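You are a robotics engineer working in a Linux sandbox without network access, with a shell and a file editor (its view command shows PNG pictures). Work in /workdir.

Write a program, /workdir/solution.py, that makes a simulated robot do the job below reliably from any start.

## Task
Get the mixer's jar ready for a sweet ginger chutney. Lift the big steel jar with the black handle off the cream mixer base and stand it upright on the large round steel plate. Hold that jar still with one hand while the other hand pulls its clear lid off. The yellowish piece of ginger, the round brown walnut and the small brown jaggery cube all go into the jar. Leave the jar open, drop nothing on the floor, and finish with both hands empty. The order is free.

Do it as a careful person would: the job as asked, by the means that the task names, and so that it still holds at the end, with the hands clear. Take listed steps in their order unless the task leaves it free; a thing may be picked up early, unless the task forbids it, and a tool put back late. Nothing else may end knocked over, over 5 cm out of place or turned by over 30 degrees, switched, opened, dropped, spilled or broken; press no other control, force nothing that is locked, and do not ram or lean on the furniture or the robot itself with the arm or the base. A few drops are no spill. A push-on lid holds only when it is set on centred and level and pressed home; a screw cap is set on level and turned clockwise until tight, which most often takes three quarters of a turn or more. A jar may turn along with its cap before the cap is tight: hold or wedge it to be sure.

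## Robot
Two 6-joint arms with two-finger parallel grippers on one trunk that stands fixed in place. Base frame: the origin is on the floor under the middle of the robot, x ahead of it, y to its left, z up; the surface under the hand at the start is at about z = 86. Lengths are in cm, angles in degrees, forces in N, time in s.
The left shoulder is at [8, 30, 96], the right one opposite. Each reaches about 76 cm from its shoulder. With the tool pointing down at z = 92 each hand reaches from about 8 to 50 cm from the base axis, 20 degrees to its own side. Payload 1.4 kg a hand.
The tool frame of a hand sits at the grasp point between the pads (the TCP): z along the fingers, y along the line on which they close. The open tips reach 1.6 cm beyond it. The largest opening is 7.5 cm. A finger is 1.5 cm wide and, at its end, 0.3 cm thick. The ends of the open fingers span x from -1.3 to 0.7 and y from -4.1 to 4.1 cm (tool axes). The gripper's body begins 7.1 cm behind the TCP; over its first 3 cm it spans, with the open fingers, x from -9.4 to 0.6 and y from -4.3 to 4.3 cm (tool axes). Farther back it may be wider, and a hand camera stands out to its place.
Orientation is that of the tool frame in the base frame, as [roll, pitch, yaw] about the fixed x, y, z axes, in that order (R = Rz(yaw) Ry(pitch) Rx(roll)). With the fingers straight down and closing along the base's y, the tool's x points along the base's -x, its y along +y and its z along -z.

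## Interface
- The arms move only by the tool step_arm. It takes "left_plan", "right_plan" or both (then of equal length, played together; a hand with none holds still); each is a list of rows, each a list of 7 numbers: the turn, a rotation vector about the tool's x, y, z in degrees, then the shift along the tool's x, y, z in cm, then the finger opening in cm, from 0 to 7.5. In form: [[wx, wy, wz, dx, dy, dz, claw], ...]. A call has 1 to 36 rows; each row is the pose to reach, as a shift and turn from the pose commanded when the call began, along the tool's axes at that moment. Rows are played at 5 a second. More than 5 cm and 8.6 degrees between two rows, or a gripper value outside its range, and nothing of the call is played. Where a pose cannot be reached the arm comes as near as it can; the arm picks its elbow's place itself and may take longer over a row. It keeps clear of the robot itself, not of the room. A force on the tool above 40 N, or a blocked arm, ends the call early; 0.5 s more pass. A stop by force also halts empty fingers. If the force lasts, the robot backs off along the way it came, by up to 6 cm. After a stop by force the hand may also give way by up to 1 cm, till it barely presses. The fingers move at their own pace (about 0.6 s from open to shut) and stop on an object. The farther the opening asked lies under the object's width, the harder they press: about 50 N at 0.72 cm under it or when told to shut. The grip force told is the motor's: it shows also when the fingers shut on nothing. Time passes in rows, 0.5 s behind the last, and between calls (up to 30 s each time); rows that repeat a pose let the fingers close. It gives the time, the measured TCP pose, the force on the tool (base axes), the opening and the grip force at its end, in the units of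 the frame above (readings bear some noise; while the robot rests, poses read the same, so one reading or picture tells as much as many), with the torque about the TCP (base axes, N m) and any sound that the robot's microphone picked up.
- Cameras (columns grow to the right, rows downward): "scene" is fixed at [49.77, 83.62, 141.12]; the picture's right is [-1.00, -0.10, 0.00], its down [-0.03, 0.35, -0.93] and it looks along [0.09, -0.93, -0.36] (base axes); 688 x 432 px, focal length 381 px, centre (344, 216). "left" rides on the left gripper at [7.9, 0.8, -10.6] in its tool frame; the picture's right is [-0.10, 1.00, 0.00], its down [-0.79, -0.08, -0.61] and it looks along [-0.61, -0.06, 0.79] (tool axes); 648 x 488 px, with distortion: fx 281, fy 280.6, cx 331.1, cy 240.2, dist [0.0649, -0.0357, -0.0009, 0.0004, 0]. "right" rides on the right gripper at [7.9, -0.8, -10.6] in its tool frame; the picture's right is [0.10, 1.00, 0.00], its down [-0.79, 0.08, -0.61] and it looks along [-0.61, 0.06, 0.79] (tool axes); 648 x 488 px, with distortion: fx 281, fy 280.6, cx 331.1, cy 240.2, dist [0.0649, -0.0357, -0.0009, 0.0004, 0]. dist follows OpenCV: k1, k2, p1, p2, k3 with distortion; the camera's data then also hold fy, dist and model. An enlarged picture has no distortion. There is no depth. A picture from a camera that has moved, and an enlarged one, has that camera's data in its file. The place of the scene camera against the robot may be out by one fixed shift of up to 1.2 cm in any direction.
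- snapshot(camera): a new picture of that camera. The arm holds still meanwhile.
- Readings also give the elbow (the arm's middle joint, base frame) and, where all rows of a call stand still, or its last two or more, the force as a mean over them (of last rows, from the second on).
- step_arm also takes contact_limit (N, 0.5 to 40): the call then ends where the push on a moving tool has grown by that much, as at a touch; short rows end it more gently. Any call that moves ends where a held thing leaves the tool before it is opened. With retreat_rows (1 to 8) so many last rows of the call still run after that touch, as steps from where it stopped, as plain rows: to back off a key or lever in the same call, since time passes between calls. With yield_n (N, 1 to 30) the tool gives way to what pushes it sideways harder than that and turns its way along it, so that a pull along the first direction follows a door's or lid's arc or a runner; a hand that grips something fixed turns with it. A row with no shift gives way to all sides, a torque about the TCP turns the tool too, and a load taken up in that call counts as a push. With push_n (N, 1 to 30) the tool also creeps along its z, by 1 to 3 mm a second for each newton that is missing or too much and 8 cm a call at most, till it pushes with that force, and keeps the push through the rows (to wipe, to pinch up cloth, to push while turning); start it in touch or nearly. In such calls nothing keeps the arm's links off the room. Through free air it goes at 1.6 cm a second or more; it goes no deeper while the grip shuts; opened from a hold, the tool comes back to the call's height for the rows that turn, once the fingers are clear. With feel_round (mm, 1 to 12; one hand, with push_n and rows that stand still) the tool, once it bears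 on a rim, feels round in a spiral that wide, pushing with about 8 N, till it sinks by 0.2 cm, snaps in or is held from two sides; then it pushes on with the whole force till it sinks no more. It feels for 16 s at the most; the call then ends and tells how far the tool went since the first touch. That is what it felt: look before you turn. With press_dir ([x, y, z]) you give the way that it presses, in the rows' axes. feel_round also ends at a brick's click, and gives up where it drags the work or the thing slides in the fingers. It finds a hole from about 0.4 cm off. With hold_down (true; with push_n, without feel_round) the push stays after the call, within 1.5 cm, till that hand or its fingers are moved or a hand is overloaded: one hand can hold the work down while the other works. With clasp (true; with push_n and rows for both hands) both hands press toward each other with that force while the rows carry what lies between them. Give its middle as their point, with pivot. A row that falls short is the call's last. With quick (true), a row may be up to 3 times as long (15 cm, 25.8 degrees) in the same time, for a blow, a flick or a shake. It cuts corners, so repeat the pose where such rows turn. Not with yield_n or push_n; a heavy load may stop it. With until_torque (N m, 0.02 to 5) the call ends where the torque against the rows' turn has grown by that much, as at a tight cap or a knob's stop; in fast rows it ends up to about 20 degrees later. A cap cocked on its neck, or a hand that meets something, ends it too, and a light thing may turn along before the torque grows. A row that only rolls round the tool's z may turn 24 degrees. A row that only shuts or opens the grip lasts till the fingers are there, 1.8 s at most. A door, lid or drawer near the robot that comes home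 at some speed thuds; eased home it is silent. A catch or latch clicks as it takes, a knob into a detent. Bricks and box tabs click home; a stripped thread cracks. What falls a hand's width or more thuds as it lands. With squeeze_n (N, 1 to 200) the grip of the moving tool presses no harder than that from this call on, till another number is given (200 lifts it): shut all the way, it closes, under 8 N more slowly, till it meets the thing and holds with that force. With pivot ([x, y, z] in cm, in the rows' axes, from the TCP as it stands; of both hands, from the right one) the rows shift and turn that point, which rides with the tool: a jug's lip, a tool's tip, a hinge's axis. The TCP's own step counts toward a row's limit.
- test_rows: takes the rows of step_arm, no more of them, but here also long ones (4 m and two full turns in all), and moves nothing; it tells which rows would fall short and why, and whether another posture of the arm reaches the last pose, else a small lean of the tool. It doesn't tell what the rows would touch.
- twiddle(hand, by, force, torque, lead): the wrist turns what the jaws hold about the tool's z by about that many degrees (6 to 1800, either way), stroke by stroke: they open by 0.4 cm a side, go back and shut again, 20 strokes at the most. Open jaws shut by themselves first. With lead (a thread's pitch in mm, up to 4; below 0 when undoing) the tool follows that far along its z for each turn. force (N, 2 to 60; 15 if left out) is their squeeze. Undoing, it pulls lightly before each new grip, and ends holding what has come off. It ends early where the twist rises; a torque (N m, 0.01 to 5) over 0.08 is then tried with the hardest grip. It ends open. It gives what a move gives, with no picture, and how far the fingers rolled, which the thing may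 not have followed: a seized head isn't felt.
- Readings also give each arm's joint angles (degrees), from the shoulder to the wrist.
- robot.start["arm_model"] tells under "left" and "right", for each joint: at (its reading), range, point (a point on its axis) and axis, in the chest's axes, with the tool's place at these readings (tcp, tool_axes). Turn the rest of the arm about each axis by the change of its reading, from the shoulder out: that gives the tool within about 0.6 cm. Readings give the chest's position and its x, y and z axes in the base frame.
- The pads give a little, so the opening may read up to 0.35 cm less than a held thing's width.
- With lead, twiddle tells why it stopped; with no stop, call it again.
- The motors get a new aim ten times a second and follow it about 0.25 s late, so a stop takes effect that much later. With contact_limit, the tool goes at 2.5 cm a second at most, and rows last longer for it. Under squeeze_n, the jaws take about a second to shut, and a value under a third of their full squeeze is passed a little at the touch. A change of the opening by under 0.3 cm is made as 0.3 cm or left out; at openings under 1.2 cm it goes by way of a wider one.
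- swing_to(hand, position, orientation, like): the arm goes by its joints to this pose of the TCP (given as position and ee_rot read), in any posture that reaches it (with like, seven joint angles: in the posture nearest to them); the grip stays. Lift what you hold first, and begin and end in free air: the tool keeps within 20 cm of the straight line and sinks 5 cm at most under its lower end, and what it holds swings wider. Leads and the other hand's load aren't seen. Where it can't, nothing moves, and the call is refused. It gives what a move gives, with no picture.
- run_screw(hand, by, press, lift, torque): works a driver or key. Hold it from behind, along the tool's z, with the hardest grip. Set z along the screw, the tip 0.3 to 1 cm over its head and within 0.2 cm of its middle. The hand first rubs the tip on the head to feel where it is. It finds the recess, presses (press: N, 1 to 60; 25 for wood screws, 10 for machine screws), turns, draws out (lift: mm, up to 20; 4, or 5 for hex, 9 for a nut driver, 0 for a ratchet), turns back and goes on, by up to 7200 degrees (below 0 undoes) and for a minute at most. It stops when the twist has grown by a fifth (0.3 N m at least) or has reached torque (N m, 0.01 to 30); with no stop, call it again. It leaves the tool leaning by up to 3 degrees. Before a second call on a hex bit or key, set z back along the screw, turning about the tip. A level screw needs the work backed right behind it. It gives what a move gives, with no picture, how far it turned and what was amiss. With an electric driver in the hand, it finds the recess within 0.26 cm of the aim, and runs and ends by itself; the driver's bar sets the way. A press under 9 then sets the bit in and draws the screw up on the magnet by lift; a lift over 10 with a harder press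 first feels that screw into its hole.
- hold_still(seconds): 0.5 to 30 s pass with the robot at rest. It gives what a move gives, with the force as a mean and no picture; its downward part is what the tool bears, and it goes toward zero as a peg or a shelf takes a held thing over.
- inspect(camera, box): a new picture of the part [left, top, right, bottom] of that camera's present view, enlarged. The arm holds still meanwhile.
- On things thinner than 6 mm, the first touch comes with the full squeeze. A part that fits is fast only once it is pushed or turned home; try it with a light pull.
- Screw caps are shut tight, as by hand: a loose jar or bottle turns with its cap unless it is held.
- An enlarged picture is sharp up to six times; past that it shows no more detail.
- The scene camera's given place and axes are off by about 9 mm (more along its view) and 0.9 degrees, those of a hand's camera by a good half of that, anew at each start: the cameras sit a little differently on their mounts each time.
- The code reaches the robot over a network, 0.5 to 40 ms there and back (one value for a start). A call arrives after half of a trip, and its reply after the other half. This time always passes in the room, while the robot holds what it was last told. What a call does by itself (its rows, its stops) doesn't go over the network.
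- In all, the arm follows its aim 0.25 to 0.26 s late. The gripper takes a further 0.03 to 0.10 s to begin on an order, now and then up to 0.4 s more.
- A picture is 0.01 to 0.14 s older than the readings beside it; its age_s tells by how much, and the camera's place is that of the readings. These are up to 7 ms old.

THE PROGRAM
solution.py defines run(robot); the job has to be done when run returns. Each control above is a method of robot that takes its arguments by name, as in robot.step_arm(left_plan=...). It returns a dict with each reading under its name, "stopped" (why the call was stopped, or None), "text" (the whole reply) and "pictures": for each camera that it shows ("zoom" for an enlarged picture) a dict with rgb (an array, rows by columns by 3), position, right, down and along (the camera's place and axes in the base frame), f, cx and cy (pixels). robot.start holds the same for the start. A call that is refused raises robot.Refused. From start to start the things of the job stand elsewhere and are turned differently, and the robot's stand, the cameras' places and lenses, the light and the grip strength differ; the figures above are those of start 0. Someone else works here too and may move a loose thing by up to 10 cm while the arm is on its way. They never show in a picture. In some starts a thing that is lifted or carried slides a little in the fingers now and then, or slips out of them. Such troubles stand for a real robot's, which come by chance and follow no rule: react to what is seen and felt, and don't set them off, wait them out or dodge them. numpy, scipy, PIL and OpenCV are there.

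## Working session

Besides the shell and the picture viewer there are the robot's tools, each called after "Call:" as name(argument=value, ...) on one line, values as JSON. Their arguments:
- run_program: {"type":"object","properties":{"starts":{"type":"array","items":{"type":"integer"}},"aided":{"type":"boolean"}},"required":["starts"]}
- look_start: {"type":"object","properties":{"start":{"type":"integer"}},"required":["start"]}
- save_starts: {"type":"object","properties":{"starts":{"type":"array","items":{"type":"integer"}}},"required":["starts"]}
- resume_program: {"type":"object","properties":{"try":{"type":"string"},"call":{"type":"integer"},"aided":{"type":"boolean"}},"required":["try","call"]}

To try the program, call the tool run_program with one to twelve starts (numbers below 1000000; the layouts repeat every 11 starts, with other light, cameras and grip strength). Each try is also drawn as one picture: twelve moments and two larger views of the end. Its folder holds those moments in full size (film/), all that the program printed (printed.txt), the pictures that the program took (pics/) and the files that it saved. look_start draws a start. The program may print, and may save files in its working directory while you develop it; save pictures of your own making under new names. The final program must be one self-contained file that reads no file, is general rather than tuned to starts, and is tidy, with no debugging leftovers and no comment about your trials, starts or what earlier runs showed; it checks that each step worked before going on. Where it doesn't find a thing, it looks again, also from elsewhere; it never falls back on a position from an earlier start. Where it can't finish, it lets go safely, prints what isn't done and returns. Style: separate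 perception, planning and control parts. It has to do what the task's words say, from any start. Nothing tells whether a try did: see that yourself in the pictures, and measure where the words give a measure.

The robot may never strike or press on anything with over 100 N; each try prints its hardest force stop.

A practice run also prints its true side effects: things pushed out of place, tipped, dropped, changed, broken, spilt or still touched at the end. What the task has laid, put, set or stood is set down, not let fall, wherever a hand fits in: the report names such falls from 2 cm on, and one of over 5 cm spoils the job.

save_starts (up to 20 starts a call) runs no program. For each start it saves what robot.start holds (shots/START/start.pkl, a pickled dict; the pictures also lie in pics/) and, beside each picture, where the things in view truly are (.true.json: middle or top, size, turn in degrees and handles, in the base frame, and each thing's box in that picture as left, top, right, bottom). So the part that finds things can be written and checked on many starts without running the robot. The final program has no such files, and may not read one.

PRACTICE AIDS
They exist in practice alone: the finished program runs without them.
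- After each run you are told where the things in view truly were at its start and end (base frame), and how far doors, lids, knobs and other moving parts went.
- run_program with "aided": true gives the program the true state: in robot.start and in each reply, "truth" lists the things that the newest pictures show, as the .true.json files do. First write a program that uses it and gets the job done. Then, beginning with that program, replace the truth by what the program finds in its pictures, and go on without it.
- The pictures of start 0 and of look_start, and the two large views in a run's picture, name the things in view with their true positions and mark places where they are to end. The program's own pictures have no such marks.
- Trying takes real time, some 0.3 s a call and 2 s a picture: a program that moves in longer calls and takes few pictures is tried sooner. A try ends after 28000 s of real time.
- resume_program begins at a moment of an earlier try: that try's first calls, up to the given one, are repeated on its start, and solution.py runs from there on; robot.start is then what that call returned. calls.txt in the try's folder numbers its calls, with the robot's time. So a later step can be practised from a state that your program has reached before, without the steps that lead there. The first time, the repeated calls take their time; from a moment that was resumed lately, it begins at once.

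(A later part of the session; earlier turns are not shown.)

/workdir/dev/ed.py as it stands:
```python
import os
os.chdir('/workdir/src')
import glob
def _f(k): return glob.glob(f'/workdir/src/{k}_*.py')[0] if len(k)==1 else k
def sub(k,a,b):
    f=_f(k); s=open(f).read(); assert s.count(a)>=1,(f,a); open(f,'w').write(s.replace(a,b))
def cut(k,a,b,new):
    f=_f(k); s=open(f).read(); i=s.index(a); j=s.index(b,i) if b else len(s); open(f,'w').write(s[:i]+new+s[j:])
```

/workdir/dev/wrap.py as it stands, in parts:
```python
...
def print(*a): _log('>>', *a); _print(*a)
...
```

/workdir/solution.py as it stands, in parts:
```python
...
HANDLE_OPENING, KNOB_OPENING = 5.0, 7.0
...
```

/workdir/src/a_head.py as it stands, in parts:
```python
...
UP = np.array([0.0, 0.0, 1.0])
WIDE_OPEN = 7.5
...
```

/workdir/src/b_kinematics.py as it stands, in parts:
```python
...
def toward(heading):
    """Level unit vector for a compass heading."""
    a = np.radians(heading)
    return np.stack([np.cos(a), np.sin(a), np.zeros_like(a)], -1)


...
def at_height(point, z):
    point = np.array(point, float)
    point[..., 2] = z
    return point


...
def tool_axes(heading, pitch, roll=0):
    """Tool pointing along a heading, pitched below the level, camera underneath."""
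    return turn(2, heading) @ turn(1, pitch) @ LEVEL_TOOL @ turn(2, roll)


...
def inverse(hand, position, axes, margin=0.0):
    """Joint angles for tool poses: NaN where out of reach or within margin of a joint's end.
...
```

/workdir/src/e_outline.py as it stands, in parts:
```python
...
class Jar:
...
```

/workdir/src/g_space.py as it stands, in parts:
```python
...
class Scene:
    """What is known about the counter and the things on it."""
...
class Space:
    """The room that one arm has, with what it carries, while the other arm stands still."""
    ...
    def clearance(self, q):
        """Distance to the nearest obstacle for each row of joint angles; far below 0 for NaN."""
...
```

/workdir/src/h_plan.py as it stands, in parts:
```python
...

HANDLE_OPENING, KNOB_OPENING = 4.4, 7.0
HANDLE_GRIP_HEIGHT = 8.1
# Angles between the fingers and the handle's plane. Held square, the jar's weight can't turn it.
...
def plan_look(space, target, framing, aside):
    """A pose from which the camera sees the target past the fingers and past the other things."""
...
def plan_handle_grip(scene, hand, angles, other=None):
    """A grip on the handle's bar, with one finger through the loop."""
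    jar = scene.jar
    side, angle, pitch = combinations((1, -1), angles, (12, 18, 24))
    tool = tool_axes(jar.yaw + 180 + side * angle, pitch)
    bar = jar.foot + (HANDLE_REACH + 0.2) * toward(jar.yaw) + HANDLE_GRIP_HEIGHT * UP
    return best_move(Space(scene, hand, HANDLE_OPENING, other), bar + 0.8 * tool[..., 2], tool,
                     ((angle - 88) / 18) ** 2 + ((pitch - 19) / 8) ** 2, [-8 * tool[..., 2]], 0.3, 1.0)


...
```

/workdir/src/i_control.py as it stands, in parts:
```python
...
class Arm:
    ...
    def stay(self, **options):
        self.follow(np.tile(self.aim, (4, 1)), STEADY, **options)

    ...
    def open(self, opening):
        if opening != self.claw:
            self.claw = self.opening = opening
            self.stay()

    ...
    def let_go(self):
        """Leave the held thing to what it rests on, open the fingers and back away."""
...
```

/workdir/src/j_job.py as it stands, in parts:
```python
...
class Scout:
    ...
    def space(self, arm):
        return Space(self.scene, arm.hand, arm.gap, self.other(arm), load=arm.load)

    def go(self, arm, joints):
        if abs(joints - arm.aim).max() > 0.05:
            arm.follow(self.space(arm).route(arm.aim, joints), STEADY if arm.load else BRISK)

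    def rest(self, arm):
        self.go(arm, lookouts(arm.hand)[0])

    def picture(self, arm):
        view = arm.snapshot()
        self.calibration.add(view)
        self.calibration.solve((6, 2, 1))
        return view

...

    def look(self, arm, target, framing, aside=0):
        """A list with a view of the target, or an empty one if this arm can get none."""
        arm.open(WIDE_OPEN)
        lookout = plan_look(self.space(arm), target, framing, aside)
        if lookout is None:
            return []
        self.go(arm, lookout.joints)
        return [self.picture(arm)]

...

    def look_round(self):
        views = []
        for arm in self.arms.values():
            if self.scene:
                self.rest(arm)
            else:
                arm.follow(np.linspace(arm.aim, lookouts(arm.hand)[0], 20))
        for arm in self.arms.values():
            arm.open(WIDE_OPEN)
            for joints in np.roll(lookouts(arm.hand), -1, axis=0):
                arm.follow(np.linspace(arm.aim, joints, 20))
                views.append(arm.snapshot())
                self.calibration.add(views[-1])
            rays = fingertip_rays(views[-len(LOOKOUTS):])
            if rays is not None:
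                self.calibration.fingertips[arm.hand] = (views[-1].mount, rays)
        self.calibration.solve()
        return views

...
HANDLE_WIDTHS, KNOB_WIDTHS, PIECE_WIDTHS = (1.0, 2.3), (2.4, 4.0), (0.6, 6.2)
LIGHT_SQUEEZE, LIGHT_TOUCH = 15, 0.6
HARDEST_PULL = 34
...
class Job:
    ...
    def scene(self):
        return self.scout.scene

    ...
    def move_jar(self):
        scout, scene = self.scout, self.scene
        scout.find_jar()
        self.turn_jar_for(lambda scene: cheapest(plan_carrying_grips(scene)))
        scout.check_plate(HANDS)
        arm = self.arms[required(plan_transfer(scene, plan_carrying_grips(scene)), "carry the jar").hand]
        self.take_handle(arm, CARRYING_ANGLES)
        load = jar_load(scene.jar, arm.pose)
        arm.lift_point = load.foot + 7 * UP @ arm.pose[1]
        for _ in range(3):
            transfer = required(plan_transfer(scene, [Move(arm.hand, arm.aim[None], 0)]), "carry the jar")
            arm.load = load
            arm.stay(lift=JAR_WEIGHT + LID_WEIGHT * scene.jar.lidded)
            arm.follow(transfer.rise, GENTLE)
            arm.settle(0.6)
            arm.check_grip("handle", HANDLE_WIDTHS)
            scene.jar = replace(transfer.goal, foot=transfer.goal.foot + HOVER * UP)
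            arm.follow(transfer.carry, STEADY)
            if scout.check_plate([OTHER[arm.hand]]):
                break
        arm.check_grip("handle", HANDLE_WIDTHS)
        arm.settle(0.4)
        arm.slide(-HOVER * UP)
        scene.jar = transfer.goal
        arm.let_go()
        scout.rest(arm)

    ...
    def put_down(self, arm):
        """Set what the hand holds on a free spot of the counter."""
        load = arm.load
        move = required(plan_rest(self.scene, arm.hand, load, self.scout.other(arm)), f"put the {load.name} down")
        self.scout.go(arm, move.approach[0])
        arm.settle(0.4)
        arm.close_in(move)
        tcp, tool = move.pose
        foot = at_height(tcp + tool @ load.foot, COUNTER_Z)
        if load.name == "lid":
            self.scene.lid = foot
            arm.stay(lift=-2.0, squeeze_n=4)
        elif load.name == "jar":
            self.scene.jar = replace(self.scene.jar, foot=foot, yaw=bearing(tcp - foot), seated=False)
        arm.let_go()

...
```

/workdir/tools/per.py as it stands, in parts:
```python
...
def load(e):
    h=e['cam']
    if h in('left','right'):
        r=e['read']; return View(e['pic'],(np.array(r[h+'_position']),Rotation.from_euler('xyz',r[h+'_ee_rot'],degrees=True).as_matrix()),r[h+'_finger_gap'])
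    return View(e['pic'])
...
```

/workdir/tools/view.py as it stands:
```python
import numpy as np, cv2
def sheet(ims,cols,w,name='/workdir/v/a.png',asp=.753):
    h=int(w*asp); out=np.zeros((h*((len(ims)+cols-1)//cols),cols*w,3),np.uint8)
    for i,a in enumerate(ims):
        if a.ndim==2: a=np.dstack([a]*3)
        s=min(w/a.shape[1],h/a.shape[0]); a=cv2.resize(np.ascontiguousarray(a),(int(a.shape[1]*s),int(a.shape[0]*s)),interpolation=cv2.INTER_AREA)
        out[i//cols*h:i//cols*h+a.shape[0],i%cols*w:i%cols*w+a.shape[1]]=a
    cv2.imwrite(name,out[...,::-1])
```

```bash
cd /workdir/dev; cat > t33.py <<'E'
from lib import *
np.set_printoptions(precision=2)
T,p,p2,C,cl,un=pickle.load(open(f'../data/sc12.pkl','rb')); sc=Scene(C,at_height(p,86),p2,Jar(at_height(p,101),110.))
for op in (4.4,3.8,1.5):
  for ang in (70,80,85,90):
    tool=tool_axes(110+180+ang,18); tcp=sc.jar.foot+10.8*toward(110.)+8.1*UP+.8*tool[:,2]; S=Space(sc,'right',op); q=inverse('right',tcp,tool); B=S.on_tool; r=[]
    for b in B: S.on_tool=b[None]; S.may_touch=np.zeros(16); r.append(S.clearance(q[None])[0])
    print(op,ang,round(min(r),2),B[np.argmin(r)])
E
python t33.py
```

```text
4.4 70 0.57 [-7.83 -4.72 -4.4   0.  ]
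4.4 80 0.4 [-5.51 -2.2  -3.4   0.  ]
4.4 85 0.21 [-5.51 -2.2  -3.4   0.  ]
4.4 90 0.0 [-3.62 -4.72 -4.4   0.  ]
3.8 70 0.69 [-3.89 -1.9  -2.4   0.  ]
3.8 80 0.43 [-5.51 -1.9  -3.4   0.  ]
3.8 85 0.25 [-5.51 -1.9  -3.4   0.  ]
3.8 90 0.08 [-5.51 -1.9  -3.4   0.  ]
1.5 70 -0.17 [ 0.6  -0.75 -0.4   0.  ]
1.5 80 -0.17 [ 0.6  -0.75 -0.4   0.  ]
1.5 85 -0.17 [ 0.6  -0.75 -0.4   0.  ]
1.5 90 -0.17 [ 0.6  -0.75 -0.4   0.  ]
```

```bash
cd /workdir/dev; python - <<'E'
from ed import *
sub('h','HANDLE_OPENING, KNOB_OPENING = 4.4, 7.0','HANDLE_OPENING, KNOB_OPENING = 4.1, 7.0')
sub('h','HANDLE_GRIP_HEIGHT = 8.1','HANDLE_GRIP_HEIGHT = 7.9')
sub('h','bar + 0.8 * tool[..., 2]','bar + 0.6 * tool[..., 2]')
sub('h','[-8 * tool[..., 2]], 0.3, 1.0)','[-8 * tool[..., 2]], 0.1, 1.0)')
sub('h','(12, 18, 24)','(10, 14, 18, 24)')
sub('h','((pitch - 19) / 8) ** 2','((pitch - 19) / 5) ** 2')
sub('j','''        scene.jar = transfer.goal
        arm.let_go()''','''        scene.jar = transfer.goal
        arm.stay(lift=0.0, squeeze_n=LOOSE_SQUEEZE)
        arm.let_go()''')
sub('j','squeeze_n=4','squeeze_n=LOOSE_SQUEEZE')
sub('j','LIGHT_SQUEEZE, LIGHT_TOUCH = 15, 0.6','LIGHT_SQUEEZE, LOOSE_SQUEEZE, LIGHT_TOUCH = 15, 4, 0.6')
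cut('j','    def look(self','    def look_round','''    def look(self, arm, target, framing, asides=(0,)):
        """Views of a target from several sides, as far as this arm can get them."""
        arm.open(WIDE_OPEN)
        views = []
        for aside in asides:
            lookout = plan_look(self.space(arm), target, framing, aside)
            if lookout and not (views and np.allclose(lookout.joints, arm.aim)):
                self.go(arm, lookout.joints)
                views.append(self.picture(arm))
        return views

    def look_with(self, hands, target, framing, asides=(0,)):
        views = []
        for arm in map(self.arms.get, hands):
            views += self.look(arm, target, framing, asides)
            self.rest(arm)
        return views

''')
E
export OMP_NUM_THREADS=1; (python mock.py -v 17 21 15 > /tmp/a 2>&1 & python mock.py 11 12 13 16 18 19 20 > /tmp/b 2>&1; wait); cat /tmp/a /tmp/b | head -90
```

```text
== 17 sim 739 cpu 16 left ['ginger', 'walnut', 'jaggery cube'] off 3.4 
   in l [ 58.3  40.8 119.5] hd 27 p 25 c 0.0 yaw 172 
   in l [ 50.1  47.9 108.7] hd 52 p 18 c 1.3 yaw 142 
   in l [ 28.7  48.5 105.1] hd 24 p 35 c 0.0 yaw 187 
   in r [20.  42.6 94.2] hd 97 p 14 c 4.0 yaw 217 
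Setback in trying to pull the lid off: the left arm has no free way. 
   in r [20.  42.6 94.2] hd 97 p 14 c 4.0 yaw 217 
Setback in trying to pull the lid off: the left arm has no free way. 
Not done: pull the lid off; put the walnut into the jar; put the jaggery cube into the jar; put the ginger into the jar.
== 21 sim 550 cpu 26 left ['ginger', 'walnut', 'jaggery cube'] off 29.0 
   in r [ 73.1 -19.8 119. ] hd 20 p 5 c 2.2 yaw -11 
   in r [ 73.1 -19.8 119. ] hd 19 p 5 c 1.4 yaw -33 
   in r [ 73.1 -19.8 119. ] hd 20 p 5 c 2.2 yaw -53 
   in r [ 73.1 -19.8 119. ] hd 16 p 5 c 0.6 yaw -76 
Setback in trying to stand the jar on the plate: found no way to carry the jar. 
Setback in trying to stand the jar on the plate: found no way to carry the jar. 
Not done: stand the jar on the plate; pull the lid off; put the walnut into the jar; put the ginger into the jar; put the jaggery cube into the jar.
== 15 sim 1171 cpu 22 left [] off 3.4 
   in r [ 64.7 -22.3 108.7] hd 23 p 18 c 1.3 yaw 113 
   in r [ 70.9  -5.7 104.7] hd 43 p 15 c 0.1 yaw 143 
   in l [69.9  4.9 94.1] hd -12 p 18 c 1.7 yaw 98 
   in r [ 70.9  -5.7 104.8] hd 36 p 20 c 1.2 yaw 98 
   in r [ 57.5 -54.3  89.4] hd -25 p 36 c 3.4 yaw 98 
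   in l [58.4  3.6 87.8] hd -27 p 60 c 0.0 yaw 98 
   in l [ 70.   -5.2 102.4] hd -29 p 10 c 16.7 yaw 98 
   in l [65.6 23.6 87.7] hd -6 p 52 c 0.0 yaw 98 
   in l [ 70.   -5.2 102.4] hd -29 p 10 c 16.7 yaw 98 
   in l [76.6 18.  88.2] hd -14 p 34 c 0.1 yaw 98 
   in l [68.7 19.4 88.2] hd -14 p 34 c 0.1 yaw 98 
   in l [60.9 24.2 87.7] hd -66 p 46 c 5.2 yaw 98 
   in l [ 70.   -5.2 102.4] hd -29 p 10 c 16.7 yaw 98 
Done: the jar stands open on the plate, with all in it.
== 11 sim 987 cpu 17 left [] off 0.0
== 12 sim 862 cpu 15 left [] off 0.0
== 13 sim 864 cpu 17 left [] off 0.0
== 16 sim 936 cpu 14 left [] off 0.0
== 18 sim 867 cpu 13 left [] off 0.0
== 19 sim 867 cpu 13 left [] off 0.0
== 20 sim 861 cpu 16 left [] off 0.0
```

```bash
cd /workdir && wc -l src/*.py && cat src/a_head.py src/b_kinematics.py src/g_space.py
```

```text
   37 src/a_head.py
  140 src/b_kinematics.py
  102 src/c_view.py
  218 src/d_calib.py
  201 src/e_outline.py
  227 src/f_counter.py
  214 src/g_space.py
  298 src/h_plan.py
  161 src/i_control.py
  492 src/j_job.py
 2090 total
"""Stand the mixer's jar on the plate, pull its lid off and put the ingredients in.

Lengths are in cm, angles in degrees and forces in N, all in the base frame.
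Parts: measures, kinematics, perception, planning, control and the job itself.
"""
import collections
import functools
import itertools
from dataclasses import dataclass, field, replace

import cv2
import numpy as np
from scipy import sparse
from scipy.sparse.csgraph import dijkstra
from scipy.spatial import cKDTree
from scipy.spatial.transform import Rotation

# ======================================================================================
# Measures
# ======================================================================================

HANDS = ("left", "right")
OTHER = {"left": "right", "right": "left"}
OUTWARD = {"left": 1, "right": -1}
UP = np.array([0.0, 0.0, 1.0])
WIDE_OPEN = 7.5
COUNTER_Z = 86.0
SAME_PLACE = 1.8  # a thing seen this near to where it was counts as not moved

# The things of the job. Heights on the jar count from its foot.
MIXER_SEAT_Z = COUNTER_Z + 15.0
PLATE_FLOOR_Z = COUNTER_Z + 0.4
PLATE_RADIUS, PLATE_HEIGHT = 12.4, 1.6
JAR_RADIUS, JAR_HEIGHT, JAR_FOOT_RADIUS = 6.5, 15.0, 4.95
HANDLE_REACH, HANDLE_RADIUS, HANDLE_LOW, HANDLE_HIGH = 10.6, 0.75, 5.0, 13.7
LID_RADIUS, LID_HEIGHT, KNOB_RADIUS = 6.85, 3.9, 1.65


# ======================================================================================
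# Kinematics
# ======================================================================================

READING_OFFSET = 0.8 * UP  # over the counter, the arms stand this much higher than they read
ARM_BASE = {hand: np.array([6.0, 30.0 * OUTWARD[hand], 96.0]) + READING_OFFSET for hand in HANDS}
LINKS = np.array([[2, 0, 0], [0, 0, 26.4], [24.5, 0, 6], [7.4, 0, 0], [0, 0, 0]], float)
WRIST_TO_TCP = np.array([4.4, 0.0, 16.62])
JOINT_LOW = np.array([-145, -88, 14.5, -88, -88, -118.0])
JOINT_HIGH = np.array([145, 118, 175, 88, 88, 118.0])
STIFFNESS = np.radians([8000, 8000, 8000, 1000, 1000, 1000])  # N cm per degree
LEVEL_TOOL = np.array([[0, 0, 1.0], [0, 1, 0], [-1, 0, 0]])


def unit(v):
    return v / np.maximum(np.linalg.norm(v, axis=-1, keepdims=True), 1e-9)


def toward(heading):
    """Level unit vector for a compass heading."""
    a = np.radians(heading)
    return np.stack([np.cos(a), np.sin(a), np.zeros_like(a)], -1)


def bearing(v):
    return np.degrees(np.arctan2(v[..., 1], v[..., 0]))


def level_length(v):
    return np.hypot(v[..., 0], v[..., 1])


def wrap(angle, period=360):
    return (angle + period / 2) % period - period / 2


def at_height(point, z):
    point = np.array(point, float)
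    point[..., 2] = z
    return point


def combinations(*values):
    return [column.ravel().astype(float) for column in np.meshgrid(*values, indexing="ij")]


def arm_distance(points):
    """Level distance to the nearer arm's base."""
    return np.min([level_length(points - base) for base in ARM_BASE.values()], axis=0)


def turn(axis, angle):
    """Rotation matrices about the coordinate axis 0, 1 or 2."""
    a = np.radians(angle)
    i, j = (axis + 1) % 3, (axis + 2) % 3
    m = np.zeros(np.shape(a) + (3, 3))
    m[..., axis, axis] = 1
    m[..., i, i] = m[..., j, j] = np.cos(a)
    m[..., j, i], m[..., i, j] = np.sin(a), -np.sin(a)
    return m


def rotate(matrices, vectors):
    return np.einsum("...ij,...j->...i", matrices, vectors)


def tool_axes(heading, pitch, roll=0):
    """Tool pointing along a heading, pitched below the level, camera underneath."""
    return turn(2, heading) @ turn(1, pitch) @ LEVEL_TOOL @ turn(2, roll)


def pitch_of(tool):
    return -np.degrees(np.arcsin(tool[2, 2]))


def chain(hand, q):
    """Joint origins, joint axes, TCP and tool axes for joint angles q (..., 6)."""
    q = np.asarray(q, float)
    point = np.broadcast_to(ARM_BASE[hand], q.shape[:-1] + (3,))
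    frame, origins, axes = np.eye(3), [], []
    for j, (axis, zero) in enumerate(((2, 0), (1, 0), (1, -90), (1, 0), (2, 0))):
        frame = frame @ turn(axis, q[..., j] + zero)
        origins.append(point)
        axes.append(frame[..., axis])
        point = point + frame @ LINKS[j]
    frame = frame @ LEVEL_TOOL @ turn(2, q[..., 5])
    return (np.stack(origins + [point], -2), np.stack(axes + [frame[..., 2]], -2),
            point + frame @ WRIST_TO_TCP, frame)


def forward(hand, q):
    return chain(hand, q)[2:]


def inverse(hand, position, axes, margin=0.0):
    """Joint angles for tool poses: NaN where out of reach or within margin of a joint's end.

    With no margin, the angles that come nearest.
    """
    wrist = position - axes @ WRIST_TO_TCP - ARM_BASE[hand]
    yaw = bearing(wrist)
    local = turn(2, -yaw) @ axes
    swing = np.degrees(np.arcsin(np.clip(local[..., 1, 2], -1, 1)))
    dip = np.arctan2(-local[..., 2, 2], local[..., 0, 2])
    out = level_length(wrist) - LINKS[0, 0] - LINKS[3, 0] * np.cos(dip)
    rise = wrist[..., 2] + LINKS[3, 0] * np.sin(dip)
    upper, fore = np.linalg.norm(LINKS[1:3], axis=1)
    cosine = (out ** 2 + rise ** 2 - upper ** 2 - fore ** 2) / (2 * upper * fore)
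    bend = np.arccos(np.clip(cosine, -1, 1))
    shoulder = np.degrees(np.arctan2(out, rise)
                          - np.arctan2(fore * np.sin(bend), upper + fore * np.cos(bend)))
    elbow = np.degrees(bend + np.arctan2(LINKS[2, 2], LINKS[2, 0]))
    dip = np.degrees(dip)
    rest = np.swapaxes(turn(1, dip) @ turn(2, swing) @ LEVEL_TOOL, -1, -2) @ local
    q = np.stack([yaw, shoulder, elbow, dip - shoulder - elbow + 90, swing,
                  bearing(rest[..., 0])], -1)
    if margin is None:
        return q
    inside = ((q >= JOINT_LOW + margin) & (q <= JOINT_HIGH - margin)).all(-1)
    return np.where((inside & (abs(cosine) <= 1))[..., None], q, np.nan)


def lever_arms(hand, q, point):
    """Travel of a point that rides with the tool, per radian of each joint (..., 6, 3)."""
    origins, axes = chain(hand, q)[:2]
    return np.cross(axes, point[..., None, :] - origins)


def own_torque(hand, q):
    """Rough torque of the arm's own weight on each joint, in N m."""
    origins, axes, tcp, _ = chain(hand, q)
    ends = np.concatenate([origins[..., 1:, :], tcp[..., None, :]], -2)
    torque = np.zeros(np.shape(q))
    for link, weight, share in ((1, 14, 0.5), (2, 10, 0.5), (3, 8, 0.7), (5, 9, 0.35)):
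        middle = origins[..., link, :] * (1 - share) + ends[..., link, :] * share
        lever = np.cross(axes, middle[..., None, :] - origins)[..., 2]
        torque[..., :link + 1] -= weight * lever[..., :link + 1] / 100
    return torque


# ======================================================================================
# Planning: free space
#
# Every obstacle is an upright ring: x, y, inner radius, outer radius, bottom, top.
# ======================================================================================

CAMERA_SEAT = np.array([7.9, 0.0, -10.6])
CAMERA_TILT = 37.6  # the camera looks this much above the fingers' direction
CAMERA_HALF_ANGLE = 38


class Setback(Exception):
    """A step can't be planned or didn't work out."""


def ring(foot, inner, outer, low, high):
    return [foot[0], foot[1], inner, outer, foot[2] + low, foot[2] + high]


def lid_rings(foot, knob=True):
    rings = [ring(foot, 0, LID_RADIUS, 0, 1.2)]
    return rings + [ring(foot, 0, 4, 0, 2.1), ring(foot, 0, KNOB_RADIUS, 0, LID_HEIGHT)] * knob


def handle_rings(jar):
    out = toward(jar.yaw)
    rings = [ring(jar.foot + HANDLE_REACH * out, 0, HANDLE_RADIUS, HANDLE_LOW, HANDLE_HIGH + 0.5)]
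    return rings + [ring(jar.foot + reach * out, 0, HANDLE_RADIUS, height - 0.8, height + 0.8)
                    for reach in (7.4, 8.6, 9.8) for height in (HANDLE_LOW, HANDLE_HIGH)]


def piece_balls(name, piece):
    """Balls (x, y, z, radius) that enclose an ingredient."""
    spread, radius = ((-1.9, 0, 1.9), 1.5) if name == "ginger" else ((0,), 1.8)
    return np.array([[*(piece.centre + shift * toward(piece.yaw)), radius] for shift in spread])


def disc_balls(foot, radius, height):
    """Small balls around the rim of a level disc."""
    rim = foot + (radius - 0.5) * toward(np.arange(0, 360, 20.0)) + (height + 0.5) * UP
    return np.column_stack([rim, np.full(len(rim), 0.5)])


class Load:
    """A thing in a hand, in the frame of the tool that took it up."""

    def __init__(self, name, foot, balls, pose):
        tcp, tool = pose
        self.name, self.foot, self.pitch = name, (foot - tcp) @ tool, pitch_of(tool)
        self.balls = np.column_stack([(balls[:, :3] - tcp) @ tool, balls[:, 3]])
        self.radius = (level_length(balls[:, :3] - foot) + balls[:, 3]).max()


def jar_load(jar, pose):
    circles = (JAR_FOOT_RADIUS, 0), (6.1, 4), (6.4, 9), (LID_RADIUS, JAR_HEIGHT)
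    return Load("jar", jar.foot, np.vstack([disc_balls(jar.foot, *circle) for circle in circles]), pose)


def gripper_balls(gap):
    """Balls that stand for the fingers, the gripper's body, its camera and the wrist."""
    balls = []
    for z in np.arange(1.6, -7.5, -1):
        back = np.interp(z, [-5, -3.7, -2.1, -0.2, 1.6], [-9.4, -6, -3.4, -1.5, -0.5])
        thickness = np.interp(z, [-5, -0.5, 1.6], [2.8, 0.7, 0.3])
        balls += [(x, side * (gap / 2 + y), z, 0) for x in (0.6, (0.6 + back) / 2, back)
                  for y in (0, thickness) for side in (1, -1)]
    balls += [(x, y, z, 2.4) for x in (-1.6, -4.4, -7.2) for y in (-2.1, 2.1) for z in (-9.4, -12)]
    balls += [(*CAMERA_SEAT + [0.6, 0, -0.8], 2.2), (5.5, 0, -11.5, 1.2), (2.5, 0, -11.5, 1.2)]
    return np.array(balls + [(*-WRIST_TO_TCP, 4.0)])


def arm_balls(hand, q, on_tool):
    """Centres (..., n, 3) and radii of the balls on the tool and of those along the arm."""
    origins, _, tcp, tool = chain(hand, q)
    shares = np.linspace(0, 1, 5)[:, None]
    links = [origins[..., j, None, :] * (1 - shares) + origins[..., j + 1, None, :] * shares
             for j in (1, 2, 3)]
    centres = tcp[..., None, :] + on_tool[:, :3] @ np.swapaxes(tool, -1, -2)
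    return np.concatenate([centres] + links, -2), np.r_[on_tool[:, 3], np.repeat([4.5, 4.5, 3.8], 5)]


@dataclass
class Scene:
    """What is known about the counter and the things on it."""
    counter: Counter
    mixer: np.ndarray
    plate: np.ndarray
    jar: Jar
    lid: np.ndarray = None  # its foot, once it lies on the counter
    pieces: dict = field(default_factory=dict)
    clutter: np.ndarray = field(default_factory=lambda: np.zeros((0, 3)))
    doubtful: np.ndarray = field(default_factory=lambda: np.zeros((0, 3)))

    def jar_on_plate(self):
        return not self.jar.seated and level_length(self.jar.foot - self.plate) < 5.5

    def unexplained(self, points):
        """Those of the points that belong to none of the known things."""
        known = [(self.mixer, 17), (self.plate, 15)] + [(piece.centre, 6) for piece in self.pieces.values()]
        known += [(self.lid, 10)] * (self.lid is not None)
        return points[np.all([level_length(points - place) > radius for place, radius in known], axis=0)]

    def rings(self, skip):
        """Obstacles for the known things, without the parts named in skip."""
        foot = self.jar.foot
        parts = {
            "mixer": [ring(self.mixer, 0, 12.3, 0, 9), ring(self.mixer, 0, 10.5, 0, 12),
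                      ring(self.mixer, 0, 8.5, 0, 15), ring(self.mixer, 0, 5.8, 0, 16.4)],
            "plate": [ring(self.plate, 11.4, 12.5, 0, PLATE_HEIGHT)],
            "jar": [ring(foot, 0, 5.5, 0, 4), ring(foot, 5.9, 6.3, 4, 10),
                    ring(foot, 6.2, JAR_RADIUS, 10, JAR_HEIGHT)],
            "handle": handle_rings(self.jar) if self.jar.yaw is not None else [ring(foot, 0, 12, 4, 15)]}
        if self.jar.lidded or self.lid is not None:
            parts["lid"] = lid_rings(foot + JAR_HEIGHT * UP if self.jar.lidded else self.lid,
                                     "knob" not in skip)
        for name, piece in self.pieces.items():
            parts[name] = [ring(ball, 0, ball[3], -1.3, 1.3) for ball in piece_balls(name, piece)]
        return np.array([row for name, rows in parts.items() if name not in skip for row in rows])


class Space:
    """The room that one arm has, with what it carries, while the other arm stands still."""

    def __init__(self, scene, hand, gap, other=None, skip=(), load=None):
        self.hand, self.counter, self.load = hand, scene.counter, load
        carried = load.balls if load else np.zeros((0, 4))
        if load:
            skip = [*skip, load.name] + ["handle", "lid"] * (load.name == "jar")
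        self.on_tool = np.vstack([carried, gripper_balls(gap)])
        self.rings = scene.rings(skip)
        self.clutter = cKDTree(scene.clutter) if len(scene.clutter) and "clutter" not in skip else None
        self.other = None
        if other is not None:
            self.other = arm_balls(OTHER[hand], other, gripper_balls(WIDE_OPEN))
        # Fingers and what they carry may come down to the counter; the rest has to stay off it.
        self.may_touch = np.r_[np.ones(len(carried)), gripper_balls(gap)[:, 3] == 0, np.zeros(15)]

    def clearance(self, q):
        """Distance to the nearest obstacle for each row of joint angles; far below 0 for NaN."""
        q = np.asarray(q)
        result = np.full(q.shape[:-1], -99.0)
        valid = np.isfinite(q).all(-1)
        if valid.any():
            batches = np.array_split(q[valid], valid.sum() // 300 + 1)
            result[valid] = np.concatenate([self._clearance(batch) for batch in batches])
        return result

    def _clearance(self, q):
        centres, radii = arm_balls(self.hand, q, self.on_tool)
        z = centres[..., 2]
        room = z - COUNTER_Z + 2.5 * self.may_touch
        for x, y, inner, outer, low, high in self.rings:
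            radius = level_length(centres - [x, y, 0])
            across, along = np.maximum(inner - radius, radius - outer), np.maximum(low - z, z - high)
            room = np.minimum(room, np.hypot(across.clip(0), along.clip(0)) + np.maximum(across, along).clip(None, 0))
        if self.clutter:
            room = np.minimum(room, self.clutter.query(centres, distance_upper_bound=9)[0])
        if self.other:
            for radius in np.unique(self.other[1]):
                balls = cKDTree(self.other[0][self.other[1] == radius])
                room = np.minimum(room, balls.query(centres, distance_upper_bound=16)[0] - radius - 1)
        return (room - radii).min(-1)

    def passable(self, path, margins, least_depth=0.0):
        """Whether a path keeps its margins and, with a load, stays over the counter."""
        if (self.clearance(path) < margins).any():
            return False
        return not self.load or self.counter.depth(forward(self.hand, path)[0]).min() > least_depth

    def route(self, start, goal, margin=2.5):
        """A short path in joint space that keeps off the obstacles as far as its ends allow."""
        ends = np.array([start, goal])
        end_room = self.clearance(ends) - 0.3
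        tcp, tool = forward(self.hand, ends)
        least_depth = min(2, self.counter.depth(tcp).min() - 1)
        shifts = [rise * UP - back * unit(at_height(tcp - ARM_BASE[self.hand], 0))
                  for rise, back in ((4, 0), (10, 2), (18, 6), (2, 8), (8, 16))]
        chance = np.random.default_rng(0)
        scatter = chance.uniform(0, 1, (120, 1)) * (goal - start) + start
        scatter += chance.normal([0, -15, 5, 0, 0, 0], [12, 15, 18, 18, 15, 8], (120, 6))
        nodes = np.vstack([ends] + [inverse(self.hand, tcp + shift, tool, 2) for shift in shifts]
                          + [np.clip(scatter, JOINT_LOW + 6, JOINT_HIGH - 6)])
        nodes = nodes[np.r_[True, True, self.clearance(nodes[2:]) > margin]]
        weights = np.array([1, 1, 0.8, 0.45, 0.3, 0.2])  # cm of travel per degree, roughly
        lengths = np.linalg.norm((nodes[:, None] - nodes) * weights, axis=-1) + 3
        checked = {}
        while len(checked) < 400:
            _, previous = dijkstra(lengths, indices=0, return_predecessors=True)
            order = [1]
            while order[0] > 0:
                order.insert(0, previous[order[0]])
            if order[0] < 0:
                break
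            legs = list(zip(order, order[1:]))
            for a, b in legs:
                if (a, b) not in checked:
                    leg = checked[a, b] = np.linspace(nodes[a], nodes[b], int(lengths[a, b] / 1.2))
                    away = np.linalg.norm((leg[:, None] - ends) * weights, axis=-1)
                    if not self.passable(leg, np.minimum(margin, (end_room + 0.06 * away).min(1)), least_depth):
                        lengths[a, b] = lengths[b, a] = np.inf
                        break
            else:
                return np.vstack([checked[leg] for leg in legs])
        raise Setback(f"the {self.hand} arm has no free way")


def straight(hand, start, end, count=12):
    """Joint path (NaN where out of reach) on which the tool goes straight between two poses."""
    shares = np.linspace(0, 1, count)[:, None]
    twist = Rotation.from_matrix(end[1] @ start[1].T).as_rotvec()
    return inverse(hand, start[0] + shares * (end[0] - start[0]),
                   Rotation.from_rotvec(shares * twist).as_matrix() @ start[1])
```

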